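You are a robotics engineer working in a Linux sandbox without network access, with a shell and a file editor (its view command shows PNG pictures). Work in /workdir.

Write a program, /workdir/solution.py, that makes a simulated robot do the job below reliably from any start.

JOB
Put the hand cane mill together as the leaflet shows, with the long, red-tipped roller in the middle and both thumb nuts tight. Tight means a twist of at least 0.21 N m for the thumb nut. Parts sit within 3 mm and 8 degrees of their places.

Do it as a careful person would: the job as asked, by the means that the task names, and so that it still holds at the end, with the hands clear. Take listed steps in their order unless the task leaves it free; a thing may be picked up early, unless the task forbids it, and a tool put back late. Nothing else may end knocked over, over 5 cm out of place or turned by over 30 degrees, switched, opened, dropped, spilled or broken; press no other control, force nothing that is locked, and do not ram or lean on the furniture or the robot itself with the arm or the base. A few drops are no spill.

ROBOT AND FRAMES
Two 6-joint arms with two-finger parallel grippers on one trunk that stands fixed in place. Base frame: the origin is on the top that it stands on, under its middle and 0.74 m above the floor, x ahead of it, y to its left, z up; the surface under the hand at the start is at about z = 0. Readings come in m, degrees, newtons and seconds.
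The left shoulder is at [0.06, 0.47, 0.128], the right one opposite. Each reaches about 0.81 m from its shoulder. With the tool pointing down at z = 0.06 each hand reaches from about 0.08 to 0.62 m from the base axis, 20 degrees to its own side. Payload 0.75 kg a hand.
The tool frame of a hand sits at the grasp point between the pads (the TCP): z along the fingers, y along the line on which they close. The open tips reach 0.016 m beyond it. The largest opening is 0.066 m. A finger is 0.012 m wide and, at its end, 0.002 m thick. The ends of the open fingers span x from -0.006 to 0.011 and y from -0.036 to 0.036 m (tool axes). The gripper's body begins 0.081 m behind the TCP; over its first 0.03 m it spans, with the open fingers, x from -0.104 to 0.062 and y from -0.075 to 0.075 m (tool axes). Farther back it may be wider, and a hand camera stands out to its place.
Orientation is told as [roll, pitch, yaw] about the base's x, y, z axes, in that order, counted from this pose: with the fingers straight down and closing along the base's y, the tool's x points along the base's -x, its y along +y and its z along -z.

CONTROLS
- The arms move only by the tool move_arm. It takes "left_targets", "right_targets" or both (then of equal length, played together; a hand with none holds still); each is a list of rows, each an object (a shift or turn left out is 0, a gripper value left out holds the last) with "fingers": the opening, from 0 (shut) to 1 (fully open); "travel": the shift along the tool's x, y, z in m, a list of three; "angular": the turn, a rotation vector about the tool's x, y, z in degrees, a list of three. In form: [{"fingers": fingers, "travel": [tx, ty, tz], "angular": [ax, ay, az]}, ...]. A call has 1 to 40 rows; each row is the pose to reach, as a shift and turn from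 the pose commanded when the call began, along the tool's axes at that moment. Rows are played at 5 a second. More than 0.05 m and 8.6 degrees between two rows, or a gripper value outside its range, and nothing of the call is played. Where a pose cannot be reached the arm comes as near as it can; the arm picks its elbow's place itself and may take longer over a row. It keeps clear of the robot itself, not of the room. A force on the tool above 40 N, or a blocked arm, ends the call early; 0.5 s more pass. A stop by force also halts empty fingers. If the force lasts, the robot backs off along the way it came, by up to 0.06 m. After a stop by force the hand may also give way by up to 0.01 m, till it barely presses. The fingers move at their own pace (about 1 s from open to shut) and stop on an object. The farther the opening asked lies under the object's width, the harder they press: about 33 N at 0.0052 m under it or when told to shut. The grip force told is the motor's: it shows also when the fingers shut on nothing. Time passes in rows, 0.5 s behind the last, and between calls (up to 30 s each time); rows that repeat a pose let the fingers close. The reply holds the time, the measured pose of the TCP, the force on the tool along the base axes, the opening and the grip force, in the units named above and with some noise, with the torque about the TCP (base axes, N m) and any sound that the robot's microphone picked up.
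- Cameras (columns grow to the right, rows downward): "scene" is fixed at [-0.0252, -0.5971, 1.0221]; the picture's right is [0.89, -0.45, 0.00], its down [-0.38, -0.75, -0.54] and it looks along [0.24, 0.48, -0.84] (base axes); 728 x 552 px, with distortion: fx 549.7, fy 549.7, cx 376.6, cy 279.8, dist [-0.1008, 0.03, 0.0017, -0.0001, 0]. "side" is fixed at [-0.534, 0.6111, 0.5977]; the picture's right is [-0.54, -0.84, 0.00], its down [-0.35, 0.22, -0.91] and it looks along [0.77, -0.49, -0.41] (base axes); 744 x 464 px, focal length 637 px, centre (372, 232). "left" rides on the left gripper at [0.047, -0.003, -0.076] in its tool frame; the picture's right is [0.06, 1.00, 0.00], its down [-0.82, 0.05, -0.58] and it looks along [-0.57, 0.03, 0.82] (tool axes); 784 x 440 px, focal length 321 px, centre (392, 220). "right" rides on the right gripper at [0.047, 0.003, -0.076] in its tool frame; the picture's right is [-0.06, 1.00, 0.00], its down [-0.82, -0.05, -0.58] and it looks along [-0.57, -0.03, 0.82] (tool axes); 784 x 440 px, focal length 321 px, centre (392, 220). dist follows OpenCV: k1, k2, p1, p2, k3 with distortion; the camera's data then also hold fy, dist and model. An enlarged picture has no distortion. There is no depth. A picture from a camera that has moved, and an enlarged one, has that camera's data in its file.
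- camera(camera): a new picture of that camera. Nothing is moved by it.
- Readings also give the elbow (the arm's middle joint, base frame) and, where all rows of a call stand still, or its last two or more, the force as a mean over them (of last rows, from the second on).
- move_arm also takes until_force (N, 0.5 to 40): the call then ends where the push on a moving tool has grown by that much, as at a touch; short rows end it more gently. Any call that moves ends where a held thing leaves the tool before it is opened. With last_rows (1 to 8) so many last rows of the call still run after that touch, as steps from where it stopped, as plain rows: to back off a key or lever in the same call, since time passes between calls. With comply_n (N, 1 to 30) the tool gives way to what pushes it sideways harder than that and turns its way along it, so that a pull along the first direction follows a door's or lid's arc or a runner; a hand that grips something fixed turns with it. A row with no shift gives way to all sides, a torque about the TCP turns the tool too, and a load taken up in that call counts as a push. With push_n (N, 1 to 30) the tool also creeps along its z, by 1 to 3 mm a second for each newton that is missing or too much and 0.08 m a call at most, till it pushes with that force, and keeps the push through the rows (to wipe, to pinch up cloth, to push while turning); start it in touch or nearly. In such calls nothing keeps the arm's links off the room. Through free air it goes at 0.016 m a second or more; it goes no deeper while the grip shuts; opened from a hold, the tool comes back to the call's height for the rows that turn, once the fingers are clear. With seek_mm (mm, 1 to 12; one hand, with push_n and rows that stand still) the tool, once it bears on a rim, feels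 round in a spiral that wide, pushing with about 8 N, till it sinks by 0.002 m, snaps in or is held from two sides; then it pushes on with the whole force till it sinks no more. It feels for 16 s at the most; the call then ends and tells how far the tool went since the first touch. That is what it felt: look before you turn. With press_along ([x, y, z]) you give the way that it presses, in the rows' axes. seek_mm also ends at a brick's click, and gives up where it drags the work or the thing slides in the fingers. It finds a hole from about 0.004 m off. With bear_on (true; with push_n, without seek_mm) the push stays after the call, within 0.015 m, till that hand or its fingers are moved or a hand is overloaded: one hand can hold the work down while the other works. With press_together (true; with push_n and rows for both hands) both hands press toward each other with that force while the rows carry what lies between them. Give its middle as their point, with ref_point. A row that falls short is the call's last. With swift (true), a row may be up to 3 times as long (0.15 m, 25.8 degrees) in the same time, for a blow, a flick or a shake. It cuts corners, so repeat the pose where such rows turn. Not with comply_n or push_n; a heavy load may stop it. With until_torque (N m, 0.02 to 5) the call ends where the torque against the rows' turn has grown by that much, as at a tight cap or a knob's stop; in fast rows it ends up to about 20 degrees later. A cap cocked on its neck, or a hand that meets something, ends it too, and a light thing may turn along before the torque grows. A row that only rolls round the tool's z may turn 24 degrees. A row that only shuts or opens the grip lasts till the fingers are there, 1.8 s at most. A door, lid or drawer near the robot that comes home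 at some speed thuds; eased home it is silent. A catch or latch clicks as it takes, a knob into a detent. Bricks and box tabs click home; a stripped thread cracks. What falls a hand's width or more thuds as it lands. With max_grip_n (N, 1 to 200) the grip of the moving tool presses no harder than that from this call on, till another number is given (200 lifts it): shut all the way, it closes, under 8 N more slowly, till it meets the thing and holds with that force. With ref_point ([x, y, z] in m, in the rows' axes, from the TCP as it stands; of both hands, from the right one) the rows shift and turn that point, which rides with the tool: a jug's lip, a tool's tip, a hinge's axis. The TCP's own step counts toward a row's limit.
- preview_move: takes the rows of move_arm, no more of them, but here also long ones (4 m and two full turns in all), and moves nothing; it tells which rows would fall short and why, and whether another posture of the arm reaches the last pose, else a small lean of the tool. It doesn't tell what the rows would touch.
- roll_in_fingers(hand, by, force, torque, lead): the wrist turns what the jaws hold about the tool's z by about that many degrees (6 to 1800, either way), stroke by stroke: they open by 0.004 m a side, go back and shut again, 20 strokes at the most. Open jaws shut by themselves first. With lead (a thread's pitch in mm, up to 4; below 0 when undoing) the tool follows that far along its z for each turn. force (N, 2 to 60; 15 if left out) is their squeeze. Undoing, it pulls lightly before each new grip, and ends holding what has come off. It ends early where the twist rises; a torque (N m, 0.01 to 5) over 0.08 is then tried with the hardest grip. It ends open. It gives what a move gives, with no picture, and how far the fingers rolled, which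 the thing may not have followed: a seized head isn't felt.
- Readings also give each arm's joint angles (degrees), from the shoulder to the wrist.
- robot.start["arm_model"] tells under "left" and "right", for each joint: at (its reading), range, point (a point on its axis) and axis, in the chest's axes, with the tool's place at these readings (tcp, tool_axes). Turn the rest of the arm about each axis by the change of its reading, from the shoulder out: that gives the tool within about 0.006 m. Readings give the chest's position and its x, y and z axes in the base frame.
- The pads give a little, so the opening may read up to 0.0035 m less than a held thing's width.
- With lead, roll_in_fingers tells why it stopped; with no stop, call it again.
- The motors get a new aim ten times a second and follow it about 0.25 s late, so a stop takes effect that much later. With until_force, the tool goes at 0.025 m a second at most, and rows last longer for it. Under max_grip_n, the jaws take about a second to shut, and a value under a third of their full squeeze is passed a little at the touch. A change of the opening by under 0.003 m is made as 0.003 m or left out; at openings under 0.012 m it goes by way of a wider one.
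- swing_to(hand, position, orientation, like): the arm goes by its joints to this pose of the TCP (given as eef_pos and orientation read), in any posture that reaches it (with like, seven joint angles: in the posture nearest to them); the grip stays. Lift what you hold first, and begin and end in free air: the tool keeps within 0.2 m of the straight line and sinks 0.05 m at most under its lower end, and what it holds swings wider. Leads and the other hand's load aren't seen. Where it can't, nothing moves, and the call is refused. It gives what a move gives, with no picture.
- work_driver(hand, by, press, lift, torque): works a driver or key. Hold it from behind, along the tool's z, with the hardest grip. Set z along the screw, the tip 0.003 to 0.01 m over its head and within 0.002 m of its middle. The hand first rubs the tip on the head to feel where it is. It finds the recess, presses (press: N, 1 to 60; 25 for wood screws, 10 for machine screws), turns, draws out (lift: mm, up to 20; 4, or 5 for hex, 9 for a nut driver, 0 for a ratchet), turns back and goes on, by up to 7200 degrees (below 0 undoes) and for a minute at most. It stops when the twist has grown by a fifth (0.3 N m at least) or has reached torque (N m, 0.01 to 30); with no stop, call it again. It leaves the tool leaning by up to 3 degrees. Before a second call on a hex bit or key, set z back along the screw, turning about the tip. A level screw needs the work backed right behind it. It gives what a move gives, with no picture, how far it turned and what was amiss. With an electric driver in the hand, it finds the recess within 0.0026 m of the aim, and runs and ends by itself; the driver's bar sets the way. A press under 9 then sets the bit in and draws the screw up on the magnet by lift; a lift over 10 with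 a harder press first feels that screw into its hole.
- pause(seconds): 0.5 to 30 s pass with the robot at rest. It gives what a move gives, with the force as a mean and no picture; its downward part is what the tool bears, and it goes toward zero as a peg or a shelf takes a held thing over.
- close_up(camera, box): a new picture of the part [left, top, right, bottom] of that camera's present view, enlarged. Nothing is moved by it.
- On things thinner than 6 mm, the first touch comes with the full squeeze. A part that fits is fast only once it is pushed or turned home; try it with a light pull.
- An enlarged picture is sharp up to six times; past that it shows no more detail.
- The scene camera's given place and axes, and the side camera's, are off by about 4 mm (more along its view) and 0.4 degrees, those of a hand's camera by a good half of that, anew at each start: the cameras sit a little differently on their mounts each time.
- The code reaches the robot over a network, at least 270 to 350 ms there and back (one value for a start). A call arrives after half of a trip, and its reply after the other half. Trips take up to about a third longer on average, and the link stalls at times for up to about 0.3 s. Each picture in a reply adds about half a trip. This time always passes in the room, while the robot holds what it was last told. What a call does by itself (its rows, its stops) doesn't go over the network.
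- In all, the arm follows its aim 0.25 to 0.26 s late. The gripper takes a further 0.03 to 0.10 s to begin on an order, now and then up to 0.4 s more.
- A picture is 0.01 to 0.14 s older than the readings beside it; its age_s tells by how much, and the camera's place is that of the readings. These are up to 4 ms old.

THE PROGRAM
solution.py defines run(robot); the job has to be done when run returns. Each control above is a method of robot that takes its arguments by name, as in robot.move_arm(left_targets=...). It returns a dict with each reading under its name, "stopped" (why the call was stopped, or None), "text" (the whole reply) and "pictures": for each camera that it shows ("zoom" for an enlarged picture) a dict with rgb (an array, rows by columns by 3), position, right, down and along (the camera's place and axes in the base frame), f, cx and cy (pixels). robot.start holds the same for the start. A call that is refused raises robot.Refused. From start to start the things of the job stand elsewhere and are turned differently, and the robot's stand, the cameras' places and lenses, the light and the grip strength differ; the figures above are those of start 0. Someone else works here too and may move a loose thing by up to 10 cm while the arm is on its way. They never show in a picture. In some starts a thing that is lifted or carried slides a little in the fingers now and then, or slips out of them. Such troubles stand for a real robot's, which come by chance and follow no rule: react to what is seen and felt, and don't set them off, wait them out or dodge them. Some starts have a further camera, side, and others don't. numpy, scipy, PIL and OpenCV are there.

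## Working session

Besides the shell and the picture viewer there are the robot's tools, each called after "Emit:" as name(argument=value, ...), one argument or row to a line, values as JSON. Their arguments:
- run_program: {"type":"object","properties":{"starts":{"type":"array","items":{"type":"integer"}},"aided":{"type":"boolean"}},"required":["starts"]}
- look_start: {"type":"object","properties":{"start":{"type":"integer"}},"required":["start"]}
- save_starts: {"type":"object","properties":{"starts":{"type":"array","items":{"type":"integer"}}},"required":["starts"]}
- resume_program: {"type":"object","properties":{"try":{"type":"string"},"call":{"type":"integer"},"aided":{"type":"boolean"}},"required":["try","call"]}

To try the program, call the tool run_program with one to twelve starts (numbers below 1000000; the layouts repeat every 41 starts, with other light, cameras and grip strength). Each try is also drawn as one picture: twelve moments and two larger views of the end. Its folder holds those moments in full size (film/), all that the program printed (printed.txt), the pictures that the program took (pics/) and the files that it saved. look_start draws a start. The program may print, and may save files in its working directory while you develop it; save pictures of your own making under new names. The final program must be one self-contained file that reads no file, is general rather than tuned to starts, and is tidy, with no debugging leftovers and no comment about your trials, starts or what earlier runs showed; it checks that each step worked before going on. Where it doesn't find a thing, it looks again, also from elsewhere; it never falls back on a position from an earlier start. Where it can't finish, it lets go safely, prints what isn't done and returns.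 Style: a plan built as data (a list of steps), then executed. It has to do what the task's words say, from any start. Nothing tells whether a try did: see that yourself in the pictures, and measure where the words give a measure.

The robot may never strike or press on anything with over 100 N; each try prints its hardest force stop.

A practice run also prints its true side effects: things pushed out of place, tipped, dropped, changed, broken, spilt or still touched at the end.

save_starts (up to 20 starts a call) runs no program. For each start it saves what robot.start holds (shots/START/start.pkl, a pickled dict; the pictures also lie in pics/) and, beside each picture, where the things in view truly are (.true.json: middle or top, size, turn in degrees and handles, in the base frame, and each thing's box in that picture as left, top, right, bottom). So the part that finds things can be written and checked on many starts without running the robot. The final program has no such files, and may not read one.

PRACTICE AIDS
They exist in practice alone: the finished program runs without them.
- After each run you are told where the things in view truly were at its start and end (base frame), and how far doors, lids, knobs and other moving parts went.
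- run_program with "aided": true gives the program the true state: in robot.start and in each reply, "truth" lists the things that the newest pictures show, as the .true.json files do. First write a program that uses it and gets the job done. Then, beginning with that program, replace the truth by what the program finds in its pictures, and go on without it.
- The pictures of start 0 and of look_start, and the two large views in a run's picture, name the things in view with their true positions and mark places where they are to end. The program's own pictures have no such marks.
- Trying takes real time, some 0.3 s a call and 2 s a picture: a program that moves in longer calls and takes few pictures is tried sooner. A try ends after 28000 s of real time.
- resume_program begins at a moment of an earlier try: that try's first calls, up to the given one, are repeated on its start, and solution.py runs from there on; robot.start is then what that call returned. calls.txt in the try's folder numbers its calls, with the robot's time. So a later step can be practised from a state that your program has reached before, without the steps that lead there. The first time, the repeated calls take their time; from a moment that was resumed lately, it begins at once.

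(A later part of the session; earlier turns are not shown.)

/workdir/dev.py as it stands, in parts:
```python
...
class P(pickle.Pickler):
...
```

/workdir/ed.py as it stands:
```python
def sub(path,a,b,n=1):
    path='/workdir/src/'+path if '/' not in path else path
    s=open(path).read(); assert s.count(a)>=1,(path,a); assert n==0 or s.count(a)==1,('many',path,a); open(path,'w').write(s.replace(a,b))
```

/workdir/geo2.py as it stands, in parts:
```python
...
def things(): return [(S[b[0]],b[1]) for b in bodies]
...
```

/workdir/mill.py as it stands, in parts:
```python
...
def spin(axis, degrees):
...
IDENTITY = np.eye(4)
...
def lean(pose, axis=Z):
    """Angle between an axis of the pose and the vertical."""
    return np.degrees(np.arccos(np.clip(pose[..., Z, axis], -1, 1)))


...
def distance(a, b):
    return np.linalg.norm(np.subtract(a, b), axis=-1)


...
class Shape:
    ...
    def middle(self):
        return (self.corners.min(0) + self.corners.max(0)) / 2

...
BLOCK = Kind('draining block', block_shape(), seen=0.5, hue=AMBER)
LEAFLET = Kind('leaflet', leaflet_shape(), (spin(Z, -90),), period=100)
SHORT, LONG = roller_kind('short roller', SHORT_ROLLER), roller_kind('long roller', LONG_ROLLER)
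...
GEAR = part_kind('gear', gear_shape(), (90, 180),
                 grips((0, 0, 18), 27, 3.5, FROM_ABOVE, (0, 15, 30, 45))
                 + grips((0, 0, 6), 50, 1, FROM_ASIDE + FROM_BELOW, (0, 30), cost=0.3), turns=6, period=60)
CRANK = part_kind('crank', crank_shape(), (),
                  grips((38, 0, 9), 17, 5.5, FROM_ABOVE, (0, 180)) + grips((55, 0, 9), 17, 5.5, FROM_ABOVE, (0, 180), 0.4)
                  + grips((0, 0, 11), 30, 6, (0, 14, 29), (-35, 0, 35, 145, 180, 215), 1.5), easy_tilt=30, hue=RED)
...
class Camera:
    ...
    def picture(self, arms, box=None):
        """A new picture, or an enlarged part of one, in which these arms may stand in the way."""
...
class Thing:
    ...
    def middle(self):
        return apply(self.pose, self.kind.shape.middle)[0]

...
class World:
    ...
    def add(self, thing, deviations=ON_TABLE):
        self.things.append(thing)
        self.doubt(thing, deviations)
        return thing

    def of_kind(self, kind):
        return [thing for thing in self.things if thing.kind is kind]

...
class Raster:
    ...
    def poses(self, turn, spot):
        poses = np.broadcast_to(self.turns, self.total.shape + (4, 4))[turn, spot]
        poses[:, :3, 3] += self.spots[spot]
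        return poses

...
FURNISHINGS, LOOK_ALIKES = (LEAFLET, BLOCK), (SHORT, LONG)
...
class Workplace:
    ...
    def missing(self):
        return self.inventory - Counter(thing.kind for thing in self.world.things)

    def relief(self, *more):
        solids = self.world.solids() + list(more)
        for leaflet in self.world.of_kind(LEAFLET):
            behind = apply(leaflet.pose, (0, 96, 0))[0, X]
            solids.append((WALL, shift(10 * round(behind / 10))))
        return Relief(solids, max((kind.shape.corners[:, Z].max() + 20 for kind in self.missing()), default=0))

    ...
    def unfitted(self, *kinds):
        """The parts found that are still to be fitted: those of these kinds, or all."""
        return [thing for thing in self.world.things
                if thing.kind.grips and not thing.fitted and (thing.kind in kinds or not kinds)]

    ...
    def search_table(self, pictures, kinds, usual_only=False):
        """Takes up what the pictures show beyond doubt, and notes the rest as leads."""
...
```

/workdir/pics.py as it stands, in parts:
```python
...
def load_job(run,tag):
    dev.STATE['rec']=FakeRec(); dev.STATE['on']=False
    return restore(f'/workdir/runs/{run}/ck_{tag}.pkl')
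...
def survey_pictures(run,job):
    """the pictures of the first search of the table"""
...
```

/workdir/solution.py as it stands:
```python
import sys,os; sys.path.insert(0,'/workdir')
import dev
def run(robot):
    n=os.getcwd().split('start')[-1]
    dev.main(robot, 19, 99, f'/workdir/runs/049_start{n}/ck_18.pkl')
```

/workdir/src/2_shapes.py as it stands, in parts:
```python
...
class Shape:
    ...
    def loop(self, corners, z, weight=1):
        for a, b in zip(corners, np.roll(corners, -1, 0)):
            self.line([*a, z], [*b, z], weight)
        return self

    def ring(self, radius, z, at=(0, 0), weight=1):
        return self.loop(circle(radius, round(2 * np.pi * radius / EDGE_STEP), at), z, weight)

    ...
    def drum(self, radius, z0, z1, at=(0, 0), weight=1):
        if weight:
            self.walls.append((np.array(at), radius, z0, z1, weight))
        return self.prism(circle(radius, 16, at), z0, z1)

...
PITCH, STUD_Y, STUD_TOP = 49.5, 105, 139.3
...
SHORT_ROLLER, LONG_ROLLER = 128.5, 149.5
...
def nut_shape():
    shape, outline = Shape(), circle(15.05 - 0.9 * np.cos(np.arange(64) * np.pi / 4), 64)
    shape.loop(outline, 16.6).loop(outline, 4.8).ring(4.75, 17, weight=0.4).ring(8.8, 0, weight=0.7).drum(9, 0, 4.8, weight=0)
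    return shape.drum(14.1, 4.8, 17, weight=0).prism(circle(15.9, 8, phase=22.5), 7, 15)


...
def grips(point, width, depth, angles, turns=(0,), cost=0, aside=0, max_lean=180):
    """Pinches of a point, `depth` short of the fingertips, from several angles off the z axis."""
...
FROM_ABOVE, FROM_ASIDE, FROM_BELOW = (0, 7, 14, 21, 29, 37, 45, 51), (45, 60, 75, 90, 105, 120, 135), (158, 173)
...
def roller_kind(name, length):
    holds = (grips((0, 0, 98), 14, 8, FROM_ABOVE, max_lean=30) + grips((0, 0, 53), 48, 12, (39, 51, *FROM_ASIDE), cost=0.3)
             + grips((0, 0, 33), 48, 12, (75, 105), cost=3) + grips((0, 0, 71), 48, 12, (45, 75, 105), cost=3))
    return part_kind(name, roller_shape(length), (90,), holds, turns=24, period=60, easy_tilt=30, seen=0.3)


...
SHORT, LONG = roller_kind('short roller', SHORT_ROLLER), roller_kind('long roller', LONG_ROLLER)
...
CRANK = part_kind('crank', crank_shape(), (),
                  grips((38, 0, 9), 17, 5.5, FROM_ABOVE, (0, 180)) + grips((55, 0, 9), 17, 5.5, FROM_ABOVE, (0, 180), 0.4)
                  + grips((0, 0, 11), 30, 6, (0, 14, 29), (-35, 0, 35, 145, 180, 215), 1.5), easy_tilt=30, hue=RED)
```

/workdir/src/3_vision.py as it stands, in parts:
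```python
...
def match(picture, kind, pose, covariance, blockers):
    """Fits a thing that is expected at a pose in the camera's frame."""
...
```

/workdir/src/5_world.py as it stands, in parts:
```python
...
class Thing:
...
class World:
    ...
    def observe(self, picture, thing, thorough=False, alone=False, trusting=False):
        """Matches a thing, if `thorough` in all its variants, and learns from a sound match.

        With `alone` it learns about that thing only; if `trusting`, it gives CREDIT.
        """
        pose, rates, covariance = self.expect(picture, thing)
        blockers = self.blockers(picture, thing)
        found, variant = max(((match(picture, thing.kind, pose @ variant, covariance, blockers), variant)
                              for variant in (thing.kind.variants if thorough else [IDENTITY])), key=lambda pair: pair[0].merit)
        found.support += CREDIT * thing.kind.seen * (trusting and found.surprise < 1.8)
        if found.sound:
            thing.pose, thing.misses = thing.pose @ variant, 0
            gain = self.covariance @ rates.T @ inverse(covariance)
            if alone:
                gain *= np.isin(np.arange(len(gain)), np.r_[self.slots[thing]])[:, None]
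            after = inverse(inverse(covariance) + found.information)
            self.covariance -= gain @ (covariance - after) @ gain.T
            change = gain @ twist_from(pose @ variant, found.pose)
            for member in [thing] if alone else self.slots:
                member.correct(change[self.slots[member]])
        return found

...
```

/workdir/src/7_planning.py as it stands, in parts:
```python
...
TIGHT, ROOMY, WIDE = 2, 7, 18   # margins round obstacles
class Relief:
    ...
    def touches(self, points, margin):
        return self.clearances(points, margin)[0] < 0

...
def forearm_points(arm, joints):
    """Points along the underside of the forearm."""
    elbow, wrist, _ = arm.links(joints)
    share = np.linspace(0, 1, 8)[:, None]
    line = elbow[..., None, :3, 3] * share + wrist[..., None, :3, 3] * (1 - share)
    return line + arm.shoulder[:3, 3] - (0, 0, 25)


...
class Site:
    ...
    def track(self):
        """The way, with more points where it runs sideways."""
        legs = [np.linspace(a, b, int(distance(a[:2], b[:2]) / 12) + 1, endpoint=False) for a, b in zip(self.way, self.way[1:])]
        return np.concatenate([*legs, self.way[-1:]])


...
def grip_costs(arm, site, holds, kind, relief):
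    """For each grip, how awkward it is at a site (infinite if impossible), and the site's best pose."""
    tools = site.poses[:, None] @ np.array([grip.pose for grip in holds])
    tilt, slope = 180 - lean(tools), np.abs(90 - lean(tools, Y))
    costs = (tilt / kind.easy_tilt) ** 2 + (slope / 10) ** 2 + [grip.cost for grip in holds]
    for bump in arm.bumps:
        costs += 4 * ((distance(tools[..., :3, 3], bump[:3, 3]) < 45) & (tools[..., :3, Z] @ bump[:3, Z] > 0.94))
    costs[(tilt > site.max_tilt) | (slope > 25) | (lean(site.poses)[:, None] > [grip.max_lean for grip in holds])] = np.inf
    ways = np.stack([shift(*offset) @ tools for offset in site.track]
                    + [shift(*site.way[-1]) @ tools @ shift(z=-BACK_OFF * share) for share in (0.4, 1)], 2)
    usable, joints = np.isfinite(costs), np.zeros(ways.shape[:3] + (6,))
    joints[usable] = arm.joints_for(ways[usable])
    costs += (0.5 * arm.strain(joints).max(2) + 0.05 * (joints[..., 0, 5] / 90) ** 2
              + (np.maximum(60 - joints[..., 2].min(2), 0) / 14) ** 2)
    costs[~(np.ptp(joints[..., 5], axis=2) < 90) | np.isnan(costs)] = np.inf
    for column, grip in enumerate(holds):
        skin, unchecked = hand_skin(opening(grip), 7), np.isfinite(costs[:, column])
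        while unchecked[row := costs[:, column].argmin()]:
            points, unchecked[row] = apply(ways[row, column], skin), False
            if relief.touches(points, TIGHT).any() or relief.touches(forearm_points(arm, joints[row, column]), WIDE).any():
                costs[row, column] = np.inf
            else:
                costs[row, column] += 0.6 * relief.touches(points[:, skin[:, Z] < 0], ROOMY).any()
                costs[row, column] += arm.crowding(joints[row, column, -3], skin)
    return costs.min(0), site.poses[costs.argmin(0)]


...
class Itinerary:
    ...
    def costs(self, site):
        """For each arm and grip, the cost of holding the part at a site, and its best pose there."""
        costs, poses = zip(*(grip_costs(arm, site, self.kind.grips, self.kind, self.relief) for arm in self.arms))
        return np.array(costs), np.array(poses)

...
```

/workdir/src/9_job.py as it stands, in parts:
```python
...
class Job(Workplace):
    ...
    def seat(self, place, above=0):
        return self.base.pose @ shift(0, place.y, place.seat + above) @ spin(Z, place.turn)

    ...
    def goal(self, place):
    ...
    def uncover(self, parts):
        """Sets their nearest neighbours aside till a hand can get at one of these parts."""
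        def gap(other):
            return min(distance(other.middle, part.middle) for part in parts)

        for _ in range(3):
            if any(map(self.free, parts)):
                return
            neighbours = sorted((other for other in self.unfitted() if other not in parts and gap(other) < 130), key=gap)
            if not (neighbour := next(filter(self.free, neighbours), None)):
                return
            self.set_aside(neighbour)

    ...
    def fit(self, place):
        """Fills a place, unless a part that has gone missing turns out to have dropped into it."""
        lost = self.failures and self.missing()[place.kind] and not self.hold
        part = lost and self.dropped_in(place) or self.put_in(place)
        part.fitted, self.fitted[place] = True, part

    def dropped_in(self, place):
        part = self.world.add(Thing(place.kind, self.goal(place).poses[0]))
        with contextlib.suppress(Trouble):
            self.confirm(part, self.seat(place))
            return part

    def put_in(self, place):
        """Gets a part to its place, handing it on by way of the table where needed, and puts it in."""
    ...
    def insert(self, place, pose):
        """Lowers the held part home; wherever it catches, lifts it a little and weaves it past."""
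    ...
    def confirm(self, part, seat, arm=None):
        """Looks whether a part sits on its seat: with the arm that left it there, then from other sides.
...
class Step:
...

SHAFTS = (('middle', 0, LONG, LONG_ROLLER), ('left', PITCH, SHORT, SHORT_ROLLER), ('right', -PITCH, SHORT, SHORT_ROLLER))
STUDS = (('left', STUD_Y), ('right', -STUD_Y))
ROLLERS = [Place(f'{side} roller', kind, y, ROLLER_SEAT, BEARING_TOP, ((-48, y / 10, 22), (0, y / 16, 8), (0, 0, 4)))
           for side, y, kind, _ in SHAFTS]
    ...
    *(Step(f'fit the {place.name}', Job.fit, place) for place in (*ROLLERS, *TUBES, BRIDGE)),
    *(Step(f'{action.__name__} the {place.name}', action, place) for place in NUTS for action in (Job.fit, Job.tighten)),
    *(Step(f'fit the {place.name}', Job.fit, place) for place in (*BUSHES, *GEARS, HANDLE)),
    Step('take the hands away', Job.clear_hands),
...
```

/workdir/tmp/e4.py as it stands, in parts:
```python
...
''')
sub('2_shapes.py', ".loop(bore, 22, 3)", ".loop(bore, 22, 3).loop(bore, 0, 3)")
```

```bash
cd /workdir && python3 - <<'EOF'
import glob,re,numpy as np
out=[]
for f in glob.glob('runs/04[4569]*/log.txt'):
    l=next(l for l in open(f) if 'CANDS' in l and 'lle' in l)
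    c=[(float(s),int(x),int(y)) for x,y,s in re.findall(r'lle\d+\((-?\d+),(-?\d+)\)=([\d.]+)',l)]
    out+=[(s,x-c[0][1],y-c[0][2]) for s,x,y in c if abs(x-c[0][1])>25 or abs(y-c[0][2])>130]
print(sorted(out,reverse=True)[:20])
EOF
sed -n 1,96p src/1_frames.py; sed -n 1,110p src/3_vision.py
```

```text
[(0.37, -20, -205), (0.33, 7, 203), (0.3, -11, 207), (0.3, -19, 211)]
"""Puts the hand cane mill together.

The parts are found by matching edge models to the pictures.  The same matches calibrate the
arms, whose readings are off by degrees.  The job is the list PLAN; each of its steps picks a
part up (handing it on by way of the table where one grip will not do), fits it and checks it.

Lengths are in mm and angles in degrees.  A pose is a 4 x 4 matrix; a twist is a small change of
pose, a shift followed by a rotation vector in radians.
"""
import contextlib
import functools
import itertools
import math
import re
from collections import Counter
from dataclasses import dataclass, replace

import cv2
import numpy as np
from scipy.linalg import block_diag
from scipy.spatial import ConvexHull
from scipy.spatial.transform import Rotation

X, Y, Z = 0, 1, 2
RANDOM = np.random.default_rng(0)


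class Trouble(Exception):
    """Something went otherwise than planned; the step may be tried again."""


# ---------------------------------------------------------------- poses

def shift(x=0, y=0, z=0):
    offset = np.stack(np.broadcast_arrays(x, y, z), -1)
    pose = np.tile(np.eye(4), offset.shape[:-1] + (1, 1))
    pose[..., :3, 3] = offset
    return pose


def spin(axis, degrees):
    angle = np.radians(degrees)
    pose = np.tile(np.eye(4), np.shape(angle) + (1, 1))
    i, j = (axis + 1) % 3, (axis + 2) % 3
    pose[..., i, i] = pose[..., j, j] = np.cos(angle)
    pose[..., j, i], pose[..., i, j] = np.sin(angle), -np.sin(angle)
    return pose


inverse = np.linalg.inv
IDENTITY = np.eye(4)
DOWNWARD = spin(Y, 180)


def apply(pose, points):
    return np.asarray(points) @ np.swapaxes(pose[..., :3, :3], -1, -2) + pose[..., None, :3, 3]


def nudge(pose, twist):
    moved = pose.copy()
    moved[:3, :3] = cv2.Rodrigues(np.asarray(twist[3:], float))[0] @ pose[:3, :3]
    moved[:3, 3] += twist[:3]
    return moved


def twist_from(start, end):
    turn = Rotation.from_matrix(end[:3, :3] @ start[:3, :3].T)
    return np.r_[end[:3, 3] - start[:3, 3], turn.as_rotvec()]


def spread(mm, degrees):
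    """Standard deviations of a twist."""
    return np.r_[np.broadcast_to(mm, 3), np.radians(np.broadcast_to(degrees, 3))]


def lean(pose, axis=Z):
    """Angle between an axis of the pose and the vertical."""
    return np.degrees(np.arccos(np.clip(pose[..., Z, axis], -1, 1)))


def heading(pose):
    return math.degrees(math.atan2(pose[Y, X], pose[X, X]))


def distance(a, b):
    return np.linalg.norm(np.subtract(a, b), axis=-1)


def nearest(poses, pose):
    """The one of these poses that is turned most like a given one."""
    return poses[(poses[:, :3, :3] * pose[:3, :3]).sum((1, 2)).argmax()]


def alike(a, b, mm, degrees):
    twist = twist_from(a, b)
    return np.linalg.norm(twist[:3]) < mm and np.degrees(np.linalg.norm(twist[3:])) < degrees
# ---------------------------------------------------------------- matching shapes to pictures

class Picture:
    """A picture without distortion, and what is known of where it was taken."""

    def __init__(self, camera, data, blockers=()):
        self.camera, self.blockers = camera, list(blockers)     # (shape, pose) in the camera's frame
        self.rgb, self.focal = data['rgb'], float(data['f'])
        self.centre = np.array([data['cx'], data['cy']]) - 0.5
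        self.size = np.array(self.rgb.shape[1::-1])
        self.read_pose = read_camera_pose(data)
        if data.get('dist') is not None:
            matrix = np.array([[self.focal, 0, self.centre[0]],
                               [0, data.get('fy', self.focal), self.centre[1]], [0, 0, 1]])
            self.rgb = cv2.undistort(self.rgb, matrix, np.array(data['dist']))

    @property
    def view(self):
        """The pose from which it was truly taken."""
        return self.camera.view(self.read_pose)

    def view_rates(self):
        """How that pose changes with each of the camera's errors."""
        view = self.view
        return np.column_stack([twist_from(view, self.camera.view(self.read_pose, change)) / 1e-5
                                for change in 1e-5 * np.eye(len(self.camera.errors))])

    def pixels(self, points):
        """Where points, given in the camera's frame, appear."""
        return self.centre + self.focal * points[..., :2] / np.maximum(points[..., 2:], 1e-3)

    def shows(self, points, border=3):
        pixels = self.pixels(points)
        return (points[..., Z] > 20) & ((pixels > border) & (pixels < self.size - 1 - border)).all(-1)

    def tinted(self, hue):
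        """1 where the picture has about this hue, else 0."""
        hues, saturation, _ = cv2.split(cv2.cvtColor(self.rgb.astype(np.float32), cv2.COLOR_RGB2HSV))
        return ((np.abs((hues - hue + 180) % 360 - 180) < 18) & (saturation > 0.3)).astype(np.float32)


def read_camera_pose(data):
    u, _, v = np.linalg.svd(np.column_stack([data['right'], data['down'], data['along']]))
    pose = shift(*np.multiply(data['position'], 1000))
    pose[:3, :3] = u @ v
    return pose


@functools.lru_cache(maxsize=2)
class Edges:
    """The edges in a picture."""

    def __init__(self, picture):
        level = cv2.GaussianBlur(20 * np.sqrt(picture.rgb.astype(np.float32) + 8), (0, 0), 1)
        self.slope_x = cv2.Scharr(level, -1, 1, 0, scale=1 / 32)
        self.slope_y = cv2.Scharr(level, -1, 0, 1, scale=1 / 32)
        xx, yy, xy = (cv2.transform(a * b, np.ones((1, 3))) for a, b in (
            (self.slope_x, self.slope_x), (self.slope_y, self.slope_y), (self.slope_x, self.slope_y)))
        self.noise = max(0.5, math.sqrt(np.median((xx + yy)[::4, ::4])))
        self.fields = {1: np.dstack([xx - yy, 2 * xy]) / (xx + yy + 9 * self.noise ** 2)[..., None]}
        self.clear = np.ones(xx.shape, np.float32)  # where the robot does not block the view
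        for shape, pose in picture.blockers:
            for solid in shape.solids * (shape in (FINGER, PALM, LIMB)):
                corners = apply(pose, solid.points)
                if corners[:, Z].min() > 0:
                    cv2.fillConvexPoly(self.clear, cv2.convexHull(picture.pixels(corners).astype(np.int32)), 0)

    def field(self, blur):
        """Edge directions as vectors at twice their angle, smeared over `blur` pixels."""
        if blur not in self.fields:
            smeared = cv2.GaussianBlur(self.fields[1], (0, 0), 0.9 * blur) * (0.6 * blur)
            self.fields[blur] = smeared / np.sqrt(1 + smeared[..., :1] ** 2 + smeared[..., 1:] ** 2)
        return self.fields[blur]

    def snap(self, pixels, normals, reach):
        """How far along each normal the likeliest edge lies, and how clear it is."""
        steps = np.arange(-int(2 * reach + 2), int(2 * reach + 2) + 0.1, 0.5)
        tangents = normals[:, ::-1] * (1, -1)
        probes = pixels[:, None] + steps[:, None] * normals[:, None]
        x, y = (sum(sample(slope, probes + aside * tangents[:, None]) for aside in (-1.5, 0, 1.5)) / 3
                for slope in (self.slope_x, self.slope_y))
        across, along = (np.linalg.norm(x * way[:, :1, None] + y * way[:, 1:, None], axis=2)
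                         for way in (normals, tangents))
        inner = across[:, 1:-1]
        strength = np.maximum(inner - 1.5 * along[:, 1:-1] - 0.3 * self.noise, 0)
        clarity = (inner >= across[:, :-2]) * (inner > across[:, 2:]) * strength / (strength + 2 * self.noise)
        row, best = np.arange(len(pixels)), np.argmax(clarity * np.exp(-0.5 * (steps[1:-1] / reach) ** 2), 1)
        a, b, c = (across[row, best + i] for i in range(3))
        return steps[best + 1] + 0.25 * np.clip((a - c) / np.minimum(a - 2 * b + c, -1e-6), -1, 1), clarity[row, best]


def sample(image, pixels):
    return cv2.remap(image, np.ascontiguousarray(pixels, np.float32), None, cv2.INTER_LINEAR)


def doubled(normals):
    x, y = normals[..., 0], normals[..., 1]
    return np.stack([x * x - y * y, 2 * x * y], -1)


def hidden(points, things):
    """Which points lie behind one of the (shape, pose) pairs; all is in the camera's frame."""
    lengths = np.linalg.norm(points, axis=1)
    covered = np.zeros(len(points), bool)
    for shape, pose in things:
        middle = apply(pose, shape.middle)[0]
        near = np.flatnonzero(~covered & (middle @ middle - (points @ middle / lengths) ** 2 < shape.radius ** 2))
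        if len(near):
            back = inverse(pose)
```

```bash
cd /workdir && python3 - <<'EOF'
from ed import sub
sub('2_shapes.py', "(spin(Z, -90),), period=100)", "(spin(Z, -90),), period=100, seen=0.34)")
EOF
python3 build.py; cat build.py; sed -n 110,125p src/3_vision.py; sed -n '/^def rough_fits/,$p' src/3_vision.py; awk 'length>120{print FILENAME":"FNR": "length}' src/*.py; python3 -m pyflakes mill.py 2>&1 | head; python3 - <<'EOF'
import ast,re
s=open('/workdir/mill.py').read(); t=ast.parse(s)
names=set()
for n in ast.walk(t):
    if isinstance(n,(ast.FunctionDef,ast.ClassDef)): names.add(n.name)
    if isinstance(n,ast.Name) and isinstance(n.ctx,ast.Store): names.add(n.id)
    if isinstance(n,ast.Attribute) and isinstance(n.ctx,ast.Store): names.add(n.attr)
    if isinstance(n,ast.arg): names.add(n.arg)
print([n for n in names if len(re.findall(r'\b'+n+r'\b',s))<2])
EOF
```

```text
import glob,sys
def text(): return '\n\n'.join(open(f).read() for f in sorted(glob.glob('/workdir/src/*.py')))
if __name__=='__main__':
    open('/workdir/mill.py','w').write(text())
    if 'final' in sys.argv: open('/workdir/solution.py','w').write(text())
            back = inverse(pose)
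            rays = points[near] @ back[:3, :3].T
            for planes in shape.planes:
                enter, leave = pierce(planes, back[:3, 3], rays)
                covered[near] |= (np.minimum(leave, 1) - np.maximum(enter, 0)) * lengths[near] > 0.3
    return covered


class Outline:
    """The edges of a shape that should show in a picture, if it has about the given pose."""

    def __init__(self, picture, shape, pose, blockers, count):
        marks = shape.edges(inverse(pose)[:3, 3])
        points = apply(pose, marks[:, :3])
        ends = apply(pose, marks[:, :3] + EDGE_STEP * marks[:, 3:6])
        lengths = distance(picture.pixels(points), picture.pixels(ends)) * picture.shows(points)
def rough_fits(picture, shape, poses, slack):
    """How well the picture bears out each of many poses, to within `slack` mm, and the share that shows."""
    eyes = -np.einsum('nji,nj->ni', poses[:, :3, :3], poses[:, :3, 3]) - shape.middle
    levels = np.clip(np.log2(slack * picture.focal / np.linalg.norm(eyes, axis=1)), 0, 3).round().astype(int)
    keys = 4 * (eyes @ DIRECTIONS.T).argmax(1) + levels
    edges, scores, shares = Edges(picture), np.zeros(len(poses)), np.zeros(len(poses))
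    for key in np.unique(keys):
        marks = sketch(shape, key // 4)
        for rows in batches(np.flatnonzero(keys == key), 1000):
            frames = poses[rows, :3].swapaxes(0, 1).astype(np.float32)
            x, y, z = frames[..., :3] @ marks[:, :3].T + frames[..., 3:]
            dx, dy, dz = frames[..., :3] @ marks[:, 3:6].T
            z = np.maximum(z, 1)
            x, y = x / z, y / z
            dx, dy = dx - x * dz, dy - y * dz
            pixels = cv2.merge([picture.focal * x + float(picture.centre[0]), picture.focal * y + float(picture.centre[1])])
            (cosine, sine), clear = cv2.split(sample(edges.field(2 ** (key % 4)), pixels)), sample(edges.clear, pixels)
            agreement = (cosine * (dy * dy - dx * dx) - 2 * sine * dx * dy) / (dx * dx + dy * dy + 1e-6)
            scores[rows], shares[rows] = (clear * agreement).mean(1), clear.mean(1)
    return scores, shares


def leaders(shape, poses, scores, apart, count):
    """The best poses that differ clearly from each other."""
    best = poses[np.argsort(-scores)[:4000]]
    ends = shape.corners[[shape.corners[:, Z].argmin(), shape.corners[:, Z].argmax()]] * (0, 0, 1)
    if np.ptp(shape.corners[:, X]) > 2 * np.ptp(shape.corners[:, Y]) or shape.radius > 100:
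        ends = shape.corners[[shape.corners[:, X].argmin(), shape.corners[:, X].argmax()]]
    return best[thinned(apply(best, ends).reshape(len(best), -1), apart, count)]
src/2_shapes.py:173: 126
src/2_shapes.py:322: 123
src/2_shapes.py:352: 122
src/3_vision.py:268: 124
src/5_world.py:95: 128
src/7_planning.py:78: 128
src/7_planning.py:93: 123
src/7_planning.py:105: 123
src/9_job.py:280: 121
src/9_job.py:450: 121
src/9_job.py:468: 121
python3.13: No module named pyflakes
['run']
```

```bash
cd /workdir && cat > tmp/e6.py <<'EOF'
import sys; sys.path.insert(0,'/workdir')
from ed import sub
sub('2_shapes.py', '''    shape.loop(outline, 16.6).loop(outline, 4.8).ring(4.75, 17, weight=0.4).ring(8.8, 0, weight=0.7).drum(9, 0, 4.8, weight=0)
    return shape.drum(14.1''', '''    shape.loop(outline, 16.6).loop(outline, 4.8).ring(4.75, 17, weight=0.4).ring(8.8, 0, weight=0.7)
    return shape.drum(9, 0, 4.8, weight=0).drum(14.1''')
sub('2_shapes.py', '''    holds = (grips((0, 0, 98), 14, 8, FROM_ABOVE, max_lean=30) + grips((0, 0, 53), 48, 12, (39, 51, *FROM_ASIDE), cost=0.3)
''', '''    holds = (grips((0, 0, 98), 14, 8, FROM_ABOVE, max_lean=30)
             + grips((0, 0, 53), 48, 12, (39, 51, *FROM_ASIDE), cost=0.3)
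''')
sub('2_shapes.py', '''                  grips((38, 0, 9), 17, 5.5, FROM_ABOVE, (0, 180)) + grips((55, 0, 9), 17, 5.5, FROM_ABOVE, (0, 180), 0.4)
''', '''                  grips((38, 0, 9), 17, 5.5, FROM_ABOVE, (0, 180))
                  + grips((55, 0, 9), 17, 5.5, FROM_ABOVE, (0, 180), 0.4)
''')
sub('3_vision.py', '''            pixels = cv2.merge([picture.focal * x + float(picture.centre[0]), picture.focal * y + float(picture.centre[1])])
''', '''            pixels = cv2.merge([picture.focal * side + float(centre) for side, centre in zip((x, y), picture.centre)])
''')
sub('5_world.py', '''        found, variant = max(((match(picture, thing.kind, pose @ variant, covariance, blockers), variant)
                              for variant in (thing.kind.variants if thorough else [IDENTITY])), key=lambda pair: pair[0].merit)
''', '''        variants = thing.kind.variants if thorough else [IDENTITY]
        matches = [match(picture, thing.kind, pose @ variant, covariance, blockers) for variant in variants]
        found, variant = max(zip(matches, variants), key=lambda pair: pair[0].merit)
''')
sub('7_planning.py', '''        legs = [np.linspace(a, b, int(distance(a[:2], b[:2]) / 12) + 1, endpoint=False) for a, b in zip(self.way, self.way[1:])]
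''', '''        legs = [np.linspace(a, b, int(distance(a[:2], b[:2]) / 12) + 1, endpoint=False)
                for a, b in itertools.pairwise(self.way)]
''')
sub('7_planning.py', '''    costs[(tilt > site.max_tilt) | (slope > 25) | (lean(site.poses)[:, None] > [grip.max_lean for grip in holds])] = np.inf
''', '''    swings = lean(site.poses)[:, None] > [grip.max_lean for grip in holds]
    costs[(tilt > site.max_tilt) | (slope > 25) | swings] = np.inf
''')
sub('7_planning.py', '''            if relief.touches(points, TIGHT).any() or relief.touches(forearm_points(arm, joints[row, column]), WIDE).any():
''', '''            forearm = forearm_points(arm, joints[row, column])
            if relief.touches(points, TIGHT).any() or relief.touches(forearm, WIDE).any():
''')
sub('9_job.py', '''            neighbours = sorted((other for other in self.unfitted() if other not in parts and gap(other) < 130), key=gap)
            if not (neighbour := next(filter(self.free, neighbours), None)):
''', '''            neighbours = [other for other in self.unfitted() if other not in parts and gap(other) < 130]
            if not (neighbour := next(filter(self.free, sorted(neighbours, key=gap)), None)):
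''')
sub('9_job.py', '''SHAFTS = (('middle', 0, LONG, LONG_ROLLER), ('left', PITCH, SHORT, SHORT_ROLLER), ('right', -PITCH, SHORT, SHORT_ROLLER))
''', '''SHAFTS = (('middle', 0, LONG, LONG_ROLLER), ('left', PITCH, SHORT, SHORT_ROLLER),
          ('right', -PITCH, SHORT, SHORT_ROLLER))
''')
sub('9_job.py', '''    *(Step(f'{action.__name__} the {place.name}', action, place) for place in NUTS for action in (Job.fit, Job.tighten)),
''', '''    *(Step(f'{verb} the {place.name}', action, place)
      for place in NUTS for verb, action in (('fit', Job.fit), ('tighten', Job.tighten))),
''')
sub('9_job.py', '''        lost = self.failures and self.missing()[place.kind] and not self.hold
        part = lost and self.dropped_in(place) or self.put_in(place)
        part.fitted, self.fitted[place] = True, part

    def dropped_in(self, place):
        part = self.world.add(Thing(place.kind, self.goal(place).poses[0]))
        with contextlib.suppress(Trouble):
            self.confirm(part, self.seat(place))
            return part
''', '''        part = self.dropped_in(place) or self.put_in(place)
        part.fitted, self.fitted[place] = True, part

    def dropped_in(self, place):
        """After trouble with a part missing, the part that a look finds in the place, if any."""
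        if not self.failures or self.hold or not self.missing()[place.kind]:
            return None
        part = self.world.add(Thing(place.kind, self.goal(place).poses[0]))
        try:
            self.confirm(part, self.seat(place))
        except Trouble:
            return None
        return part
''')
EOF
python3 tmp/e6.py; python3 build.py; awk 'length>120{print FILENAME":"FNR": "length}' src/*.py; sed -n '/def confirm/,/def tighten/p' src/9_job.py
```

```text
    def confirm(self, part, seat, arm=None):
        """Looks whether a part sits on its seat: with the arm that left it there, then from other sides.

        A part that is only guessed to be there has to show more clearly.
        """
        expected, seen, guessed = shift(*seat[:3, 3]) @ spin(Z, heading(part.pose)), None, arm is None
        for slant in (25, 12) if guessed else (None, 25, 12):
            part.pose = expected
            if slant:
                arm = self.face(part.middle, np.array((130, 180, 240)) + part.kind.shape.radius, slant=slant, anew=True)
            picture = self.look(arm, but=part)
            self.world.doubt(part, spread((0.7, 0.7, 2.5), (1.5, 1.5, 4)))
            found = self.world.observe(picture, part, thorough=part.fitted or guessed, alone=guessed)
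            if found.sound and found.support >= part.kind.seen + 0.12 * guessed:
                seen = part.pose
                if alike(seen, seat if part.kind is CRANK else shift(*seat[:3, 3]) @ spin(Z, heading(seen)), 3.3, 6):
                    return
        if seen is not None:
            part.pose = seen
        elif not part.fitted:
            self.forget(part)
        raise Trouble(f'the {part.kind.name} does not sit as it should')

    def tighten(self, place):
```

```bash
cd /workdir && cat > tmp/sanity.py <<'EOF'
import sys; sys.path.insert(0,'/workdir')
from pics import *
run='049_start49'; job=load_job(run,1); P=survey_pictures(run,job)
job.world.things=[t for t in job.world.things if t.kind not in (LEAFLET,CRANK,GEAR)]
job.search_table(list(P.values()),FURNISHINGS,True); job.search_table(list(P.values()),(CRANK,GEAR),True)
for t in job.world.things[-6:]: print(t.kind.name,t.middle.round(),round(t.clarity,2))
EOF
(python3 tmp/sanity.py & python3 dry.py 5 22; wait); python3 build.py final; wc solution.py; rm -rf src_bak_051; cp -r src src_bak_051
```

```text
thumb nut [ 172. -310.    8.] 0.61
long roller [221. 275.  74.] 0.6
short roller [338. 300.  63.] 0.44
short roller [330. 394.  63.] 0.48
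leaflet [636.  -9. 132.] 0.43
crank [ 502. -349.   36.] 0.63
5 (300, 50) 16 l0 l0 l7 l0 l7>r7 r7>r21 r7>l7 r21 l0 l0 l7 r0>l7 r7>l7 l21 r21 t 1442 calls 465 cpu 29
22 (250, -100) 16 r21 l14 l14>r14 l7 l7>r7 r0 r7 r0 r14 l14 l37 r0 r0 r7 r0 t 1286 calls 413 cpu 18
  2211  12554 106515 solution.py
```

```bash
cd /workdir && cat >> tmp/sanity.py <<'EOF'
print([(l.kind.name,l.middle.round(),round(l.clarity,2)) for l,_ in job.leads], job.missing().most_common()[0][1], [ (k.name,n) for k,n in job.missing().items()])
print([(t.kind.name,t.middle.round(),round(t.clarity,2)) for t in job.world.of_kind(GEAR)])
EOF
python3 tmp/sanity.py | tail -2; grep -E "CANDS|ADD gear" runs/049_start49/log.txt | head -12 | cut -c1-260
```

```text
[('gear', array([126., -36.,  11.]), np.float64(0.49)), ('gear', array([ 302., -456.,   11.]), np.float64(0.41)), ('gear', array([ 281., -542.,   11.]), np.float64(0.32))] 3 [('gear', 3)]
[]
   CANDS bba0(285,56)=0.21 bba0(299,-145)=0.19 bba0(294,70)=0.16 bba0(315,-136)=0.12 bba0(323,77)=0.10 cpu 2
   CANDS bba0(287,-51)=0.52 bba0(371,-83)=0.21 bba0(344,-87)=0.19 bba0(344,-112)=0.18 bba0(362,-55)=0.16 cpu 3
   CANDS dbl0(443,292)=0.65 dbl0(440,392)=0.59 dbl0(441,372)=0.58 dbl0(442,312)=0.57 lle0(635,-11)=0.45 lle0(635,-6)=0.44 lle0(635,-3)=0.44 dbl0(445,212)=0.49 lle0(630,92)=0.32 cpu 23
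   CANDS bpl0(436,-118)=0.76 bbu0(134,44)=0.66 bbu0(135,45)=0.64 ccr0(501,-349)=0.63 bbu0(341,100)=0.62 stu0(445,201)=0.58 bbu0(162,199)=0.61 stu0(446,151)=0.50 bpl0(444,-69)=0.50 cpu 35
   CANDS tnu0(132,-112)=0.63 tnu0(172,-310)=0.61 tnu0(133,-111)=0.58 tnu0(135,-109)=0.57 lro0(221,274)=0.46 sro0(338,300)=0.41 sro0(330,393)=0.37 sro0(221,274)=0.33 lro0(343,305)=0.32 cpu 69
   CANDS gge0(127,-34)=0.67 gge0(126,-35)=0.67 gge0(127,-36)=0.67 gge180(126,-35)=0.42 gge180(138,-19)=0.11 gge180(147,-47)=0.11 gge90(153,-43)=0.09 gge90(151,-33)=0.09 gge90(164,-50)=0.07 cpu 76
   ADD gear [127. -34.  11.] 0/43
   CANDS gge0(303,-455)=0.63 gge0(303,-456)=0.63 gge0(302,-455)=0.63 gge180(302,-455)=0.46 gge90(325,-464)=0.16 gge90(287,-516)=0.12 gge90(314,-470)=0.10 gge180(308,-436)=0.10 gge180(315,-441)=0.10 cpu 81
   ADD gear [ 303. -455.   11.] 0/2
   CANDS gge0(281,-541)=0.67 gge0(282,-541)=0.67 gge0(280,-542)=0.67 gge180(280,-542)=0.47 gge90(278,-541)=0.14 gge90(300,-523)=0.14 gge180(285,-523)=0.13 gge180(300,-540)=0.09 gge90(305,-541)=0.09 cpu 88
   ADD gear [ 281. -541.   11.] 0/30
   CANDS lro0(221,275)=0.60 sro0(222,274)=0.40 lro0(207,263)=0.21 sro0(221,291)=0.17 lro0(252,256)=0.16 sro0(211,230)=0.11 lro90(211,246)=0.05 sro90(222,285)=0.05 lro90(232,251)=0.05 cpu 98
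```

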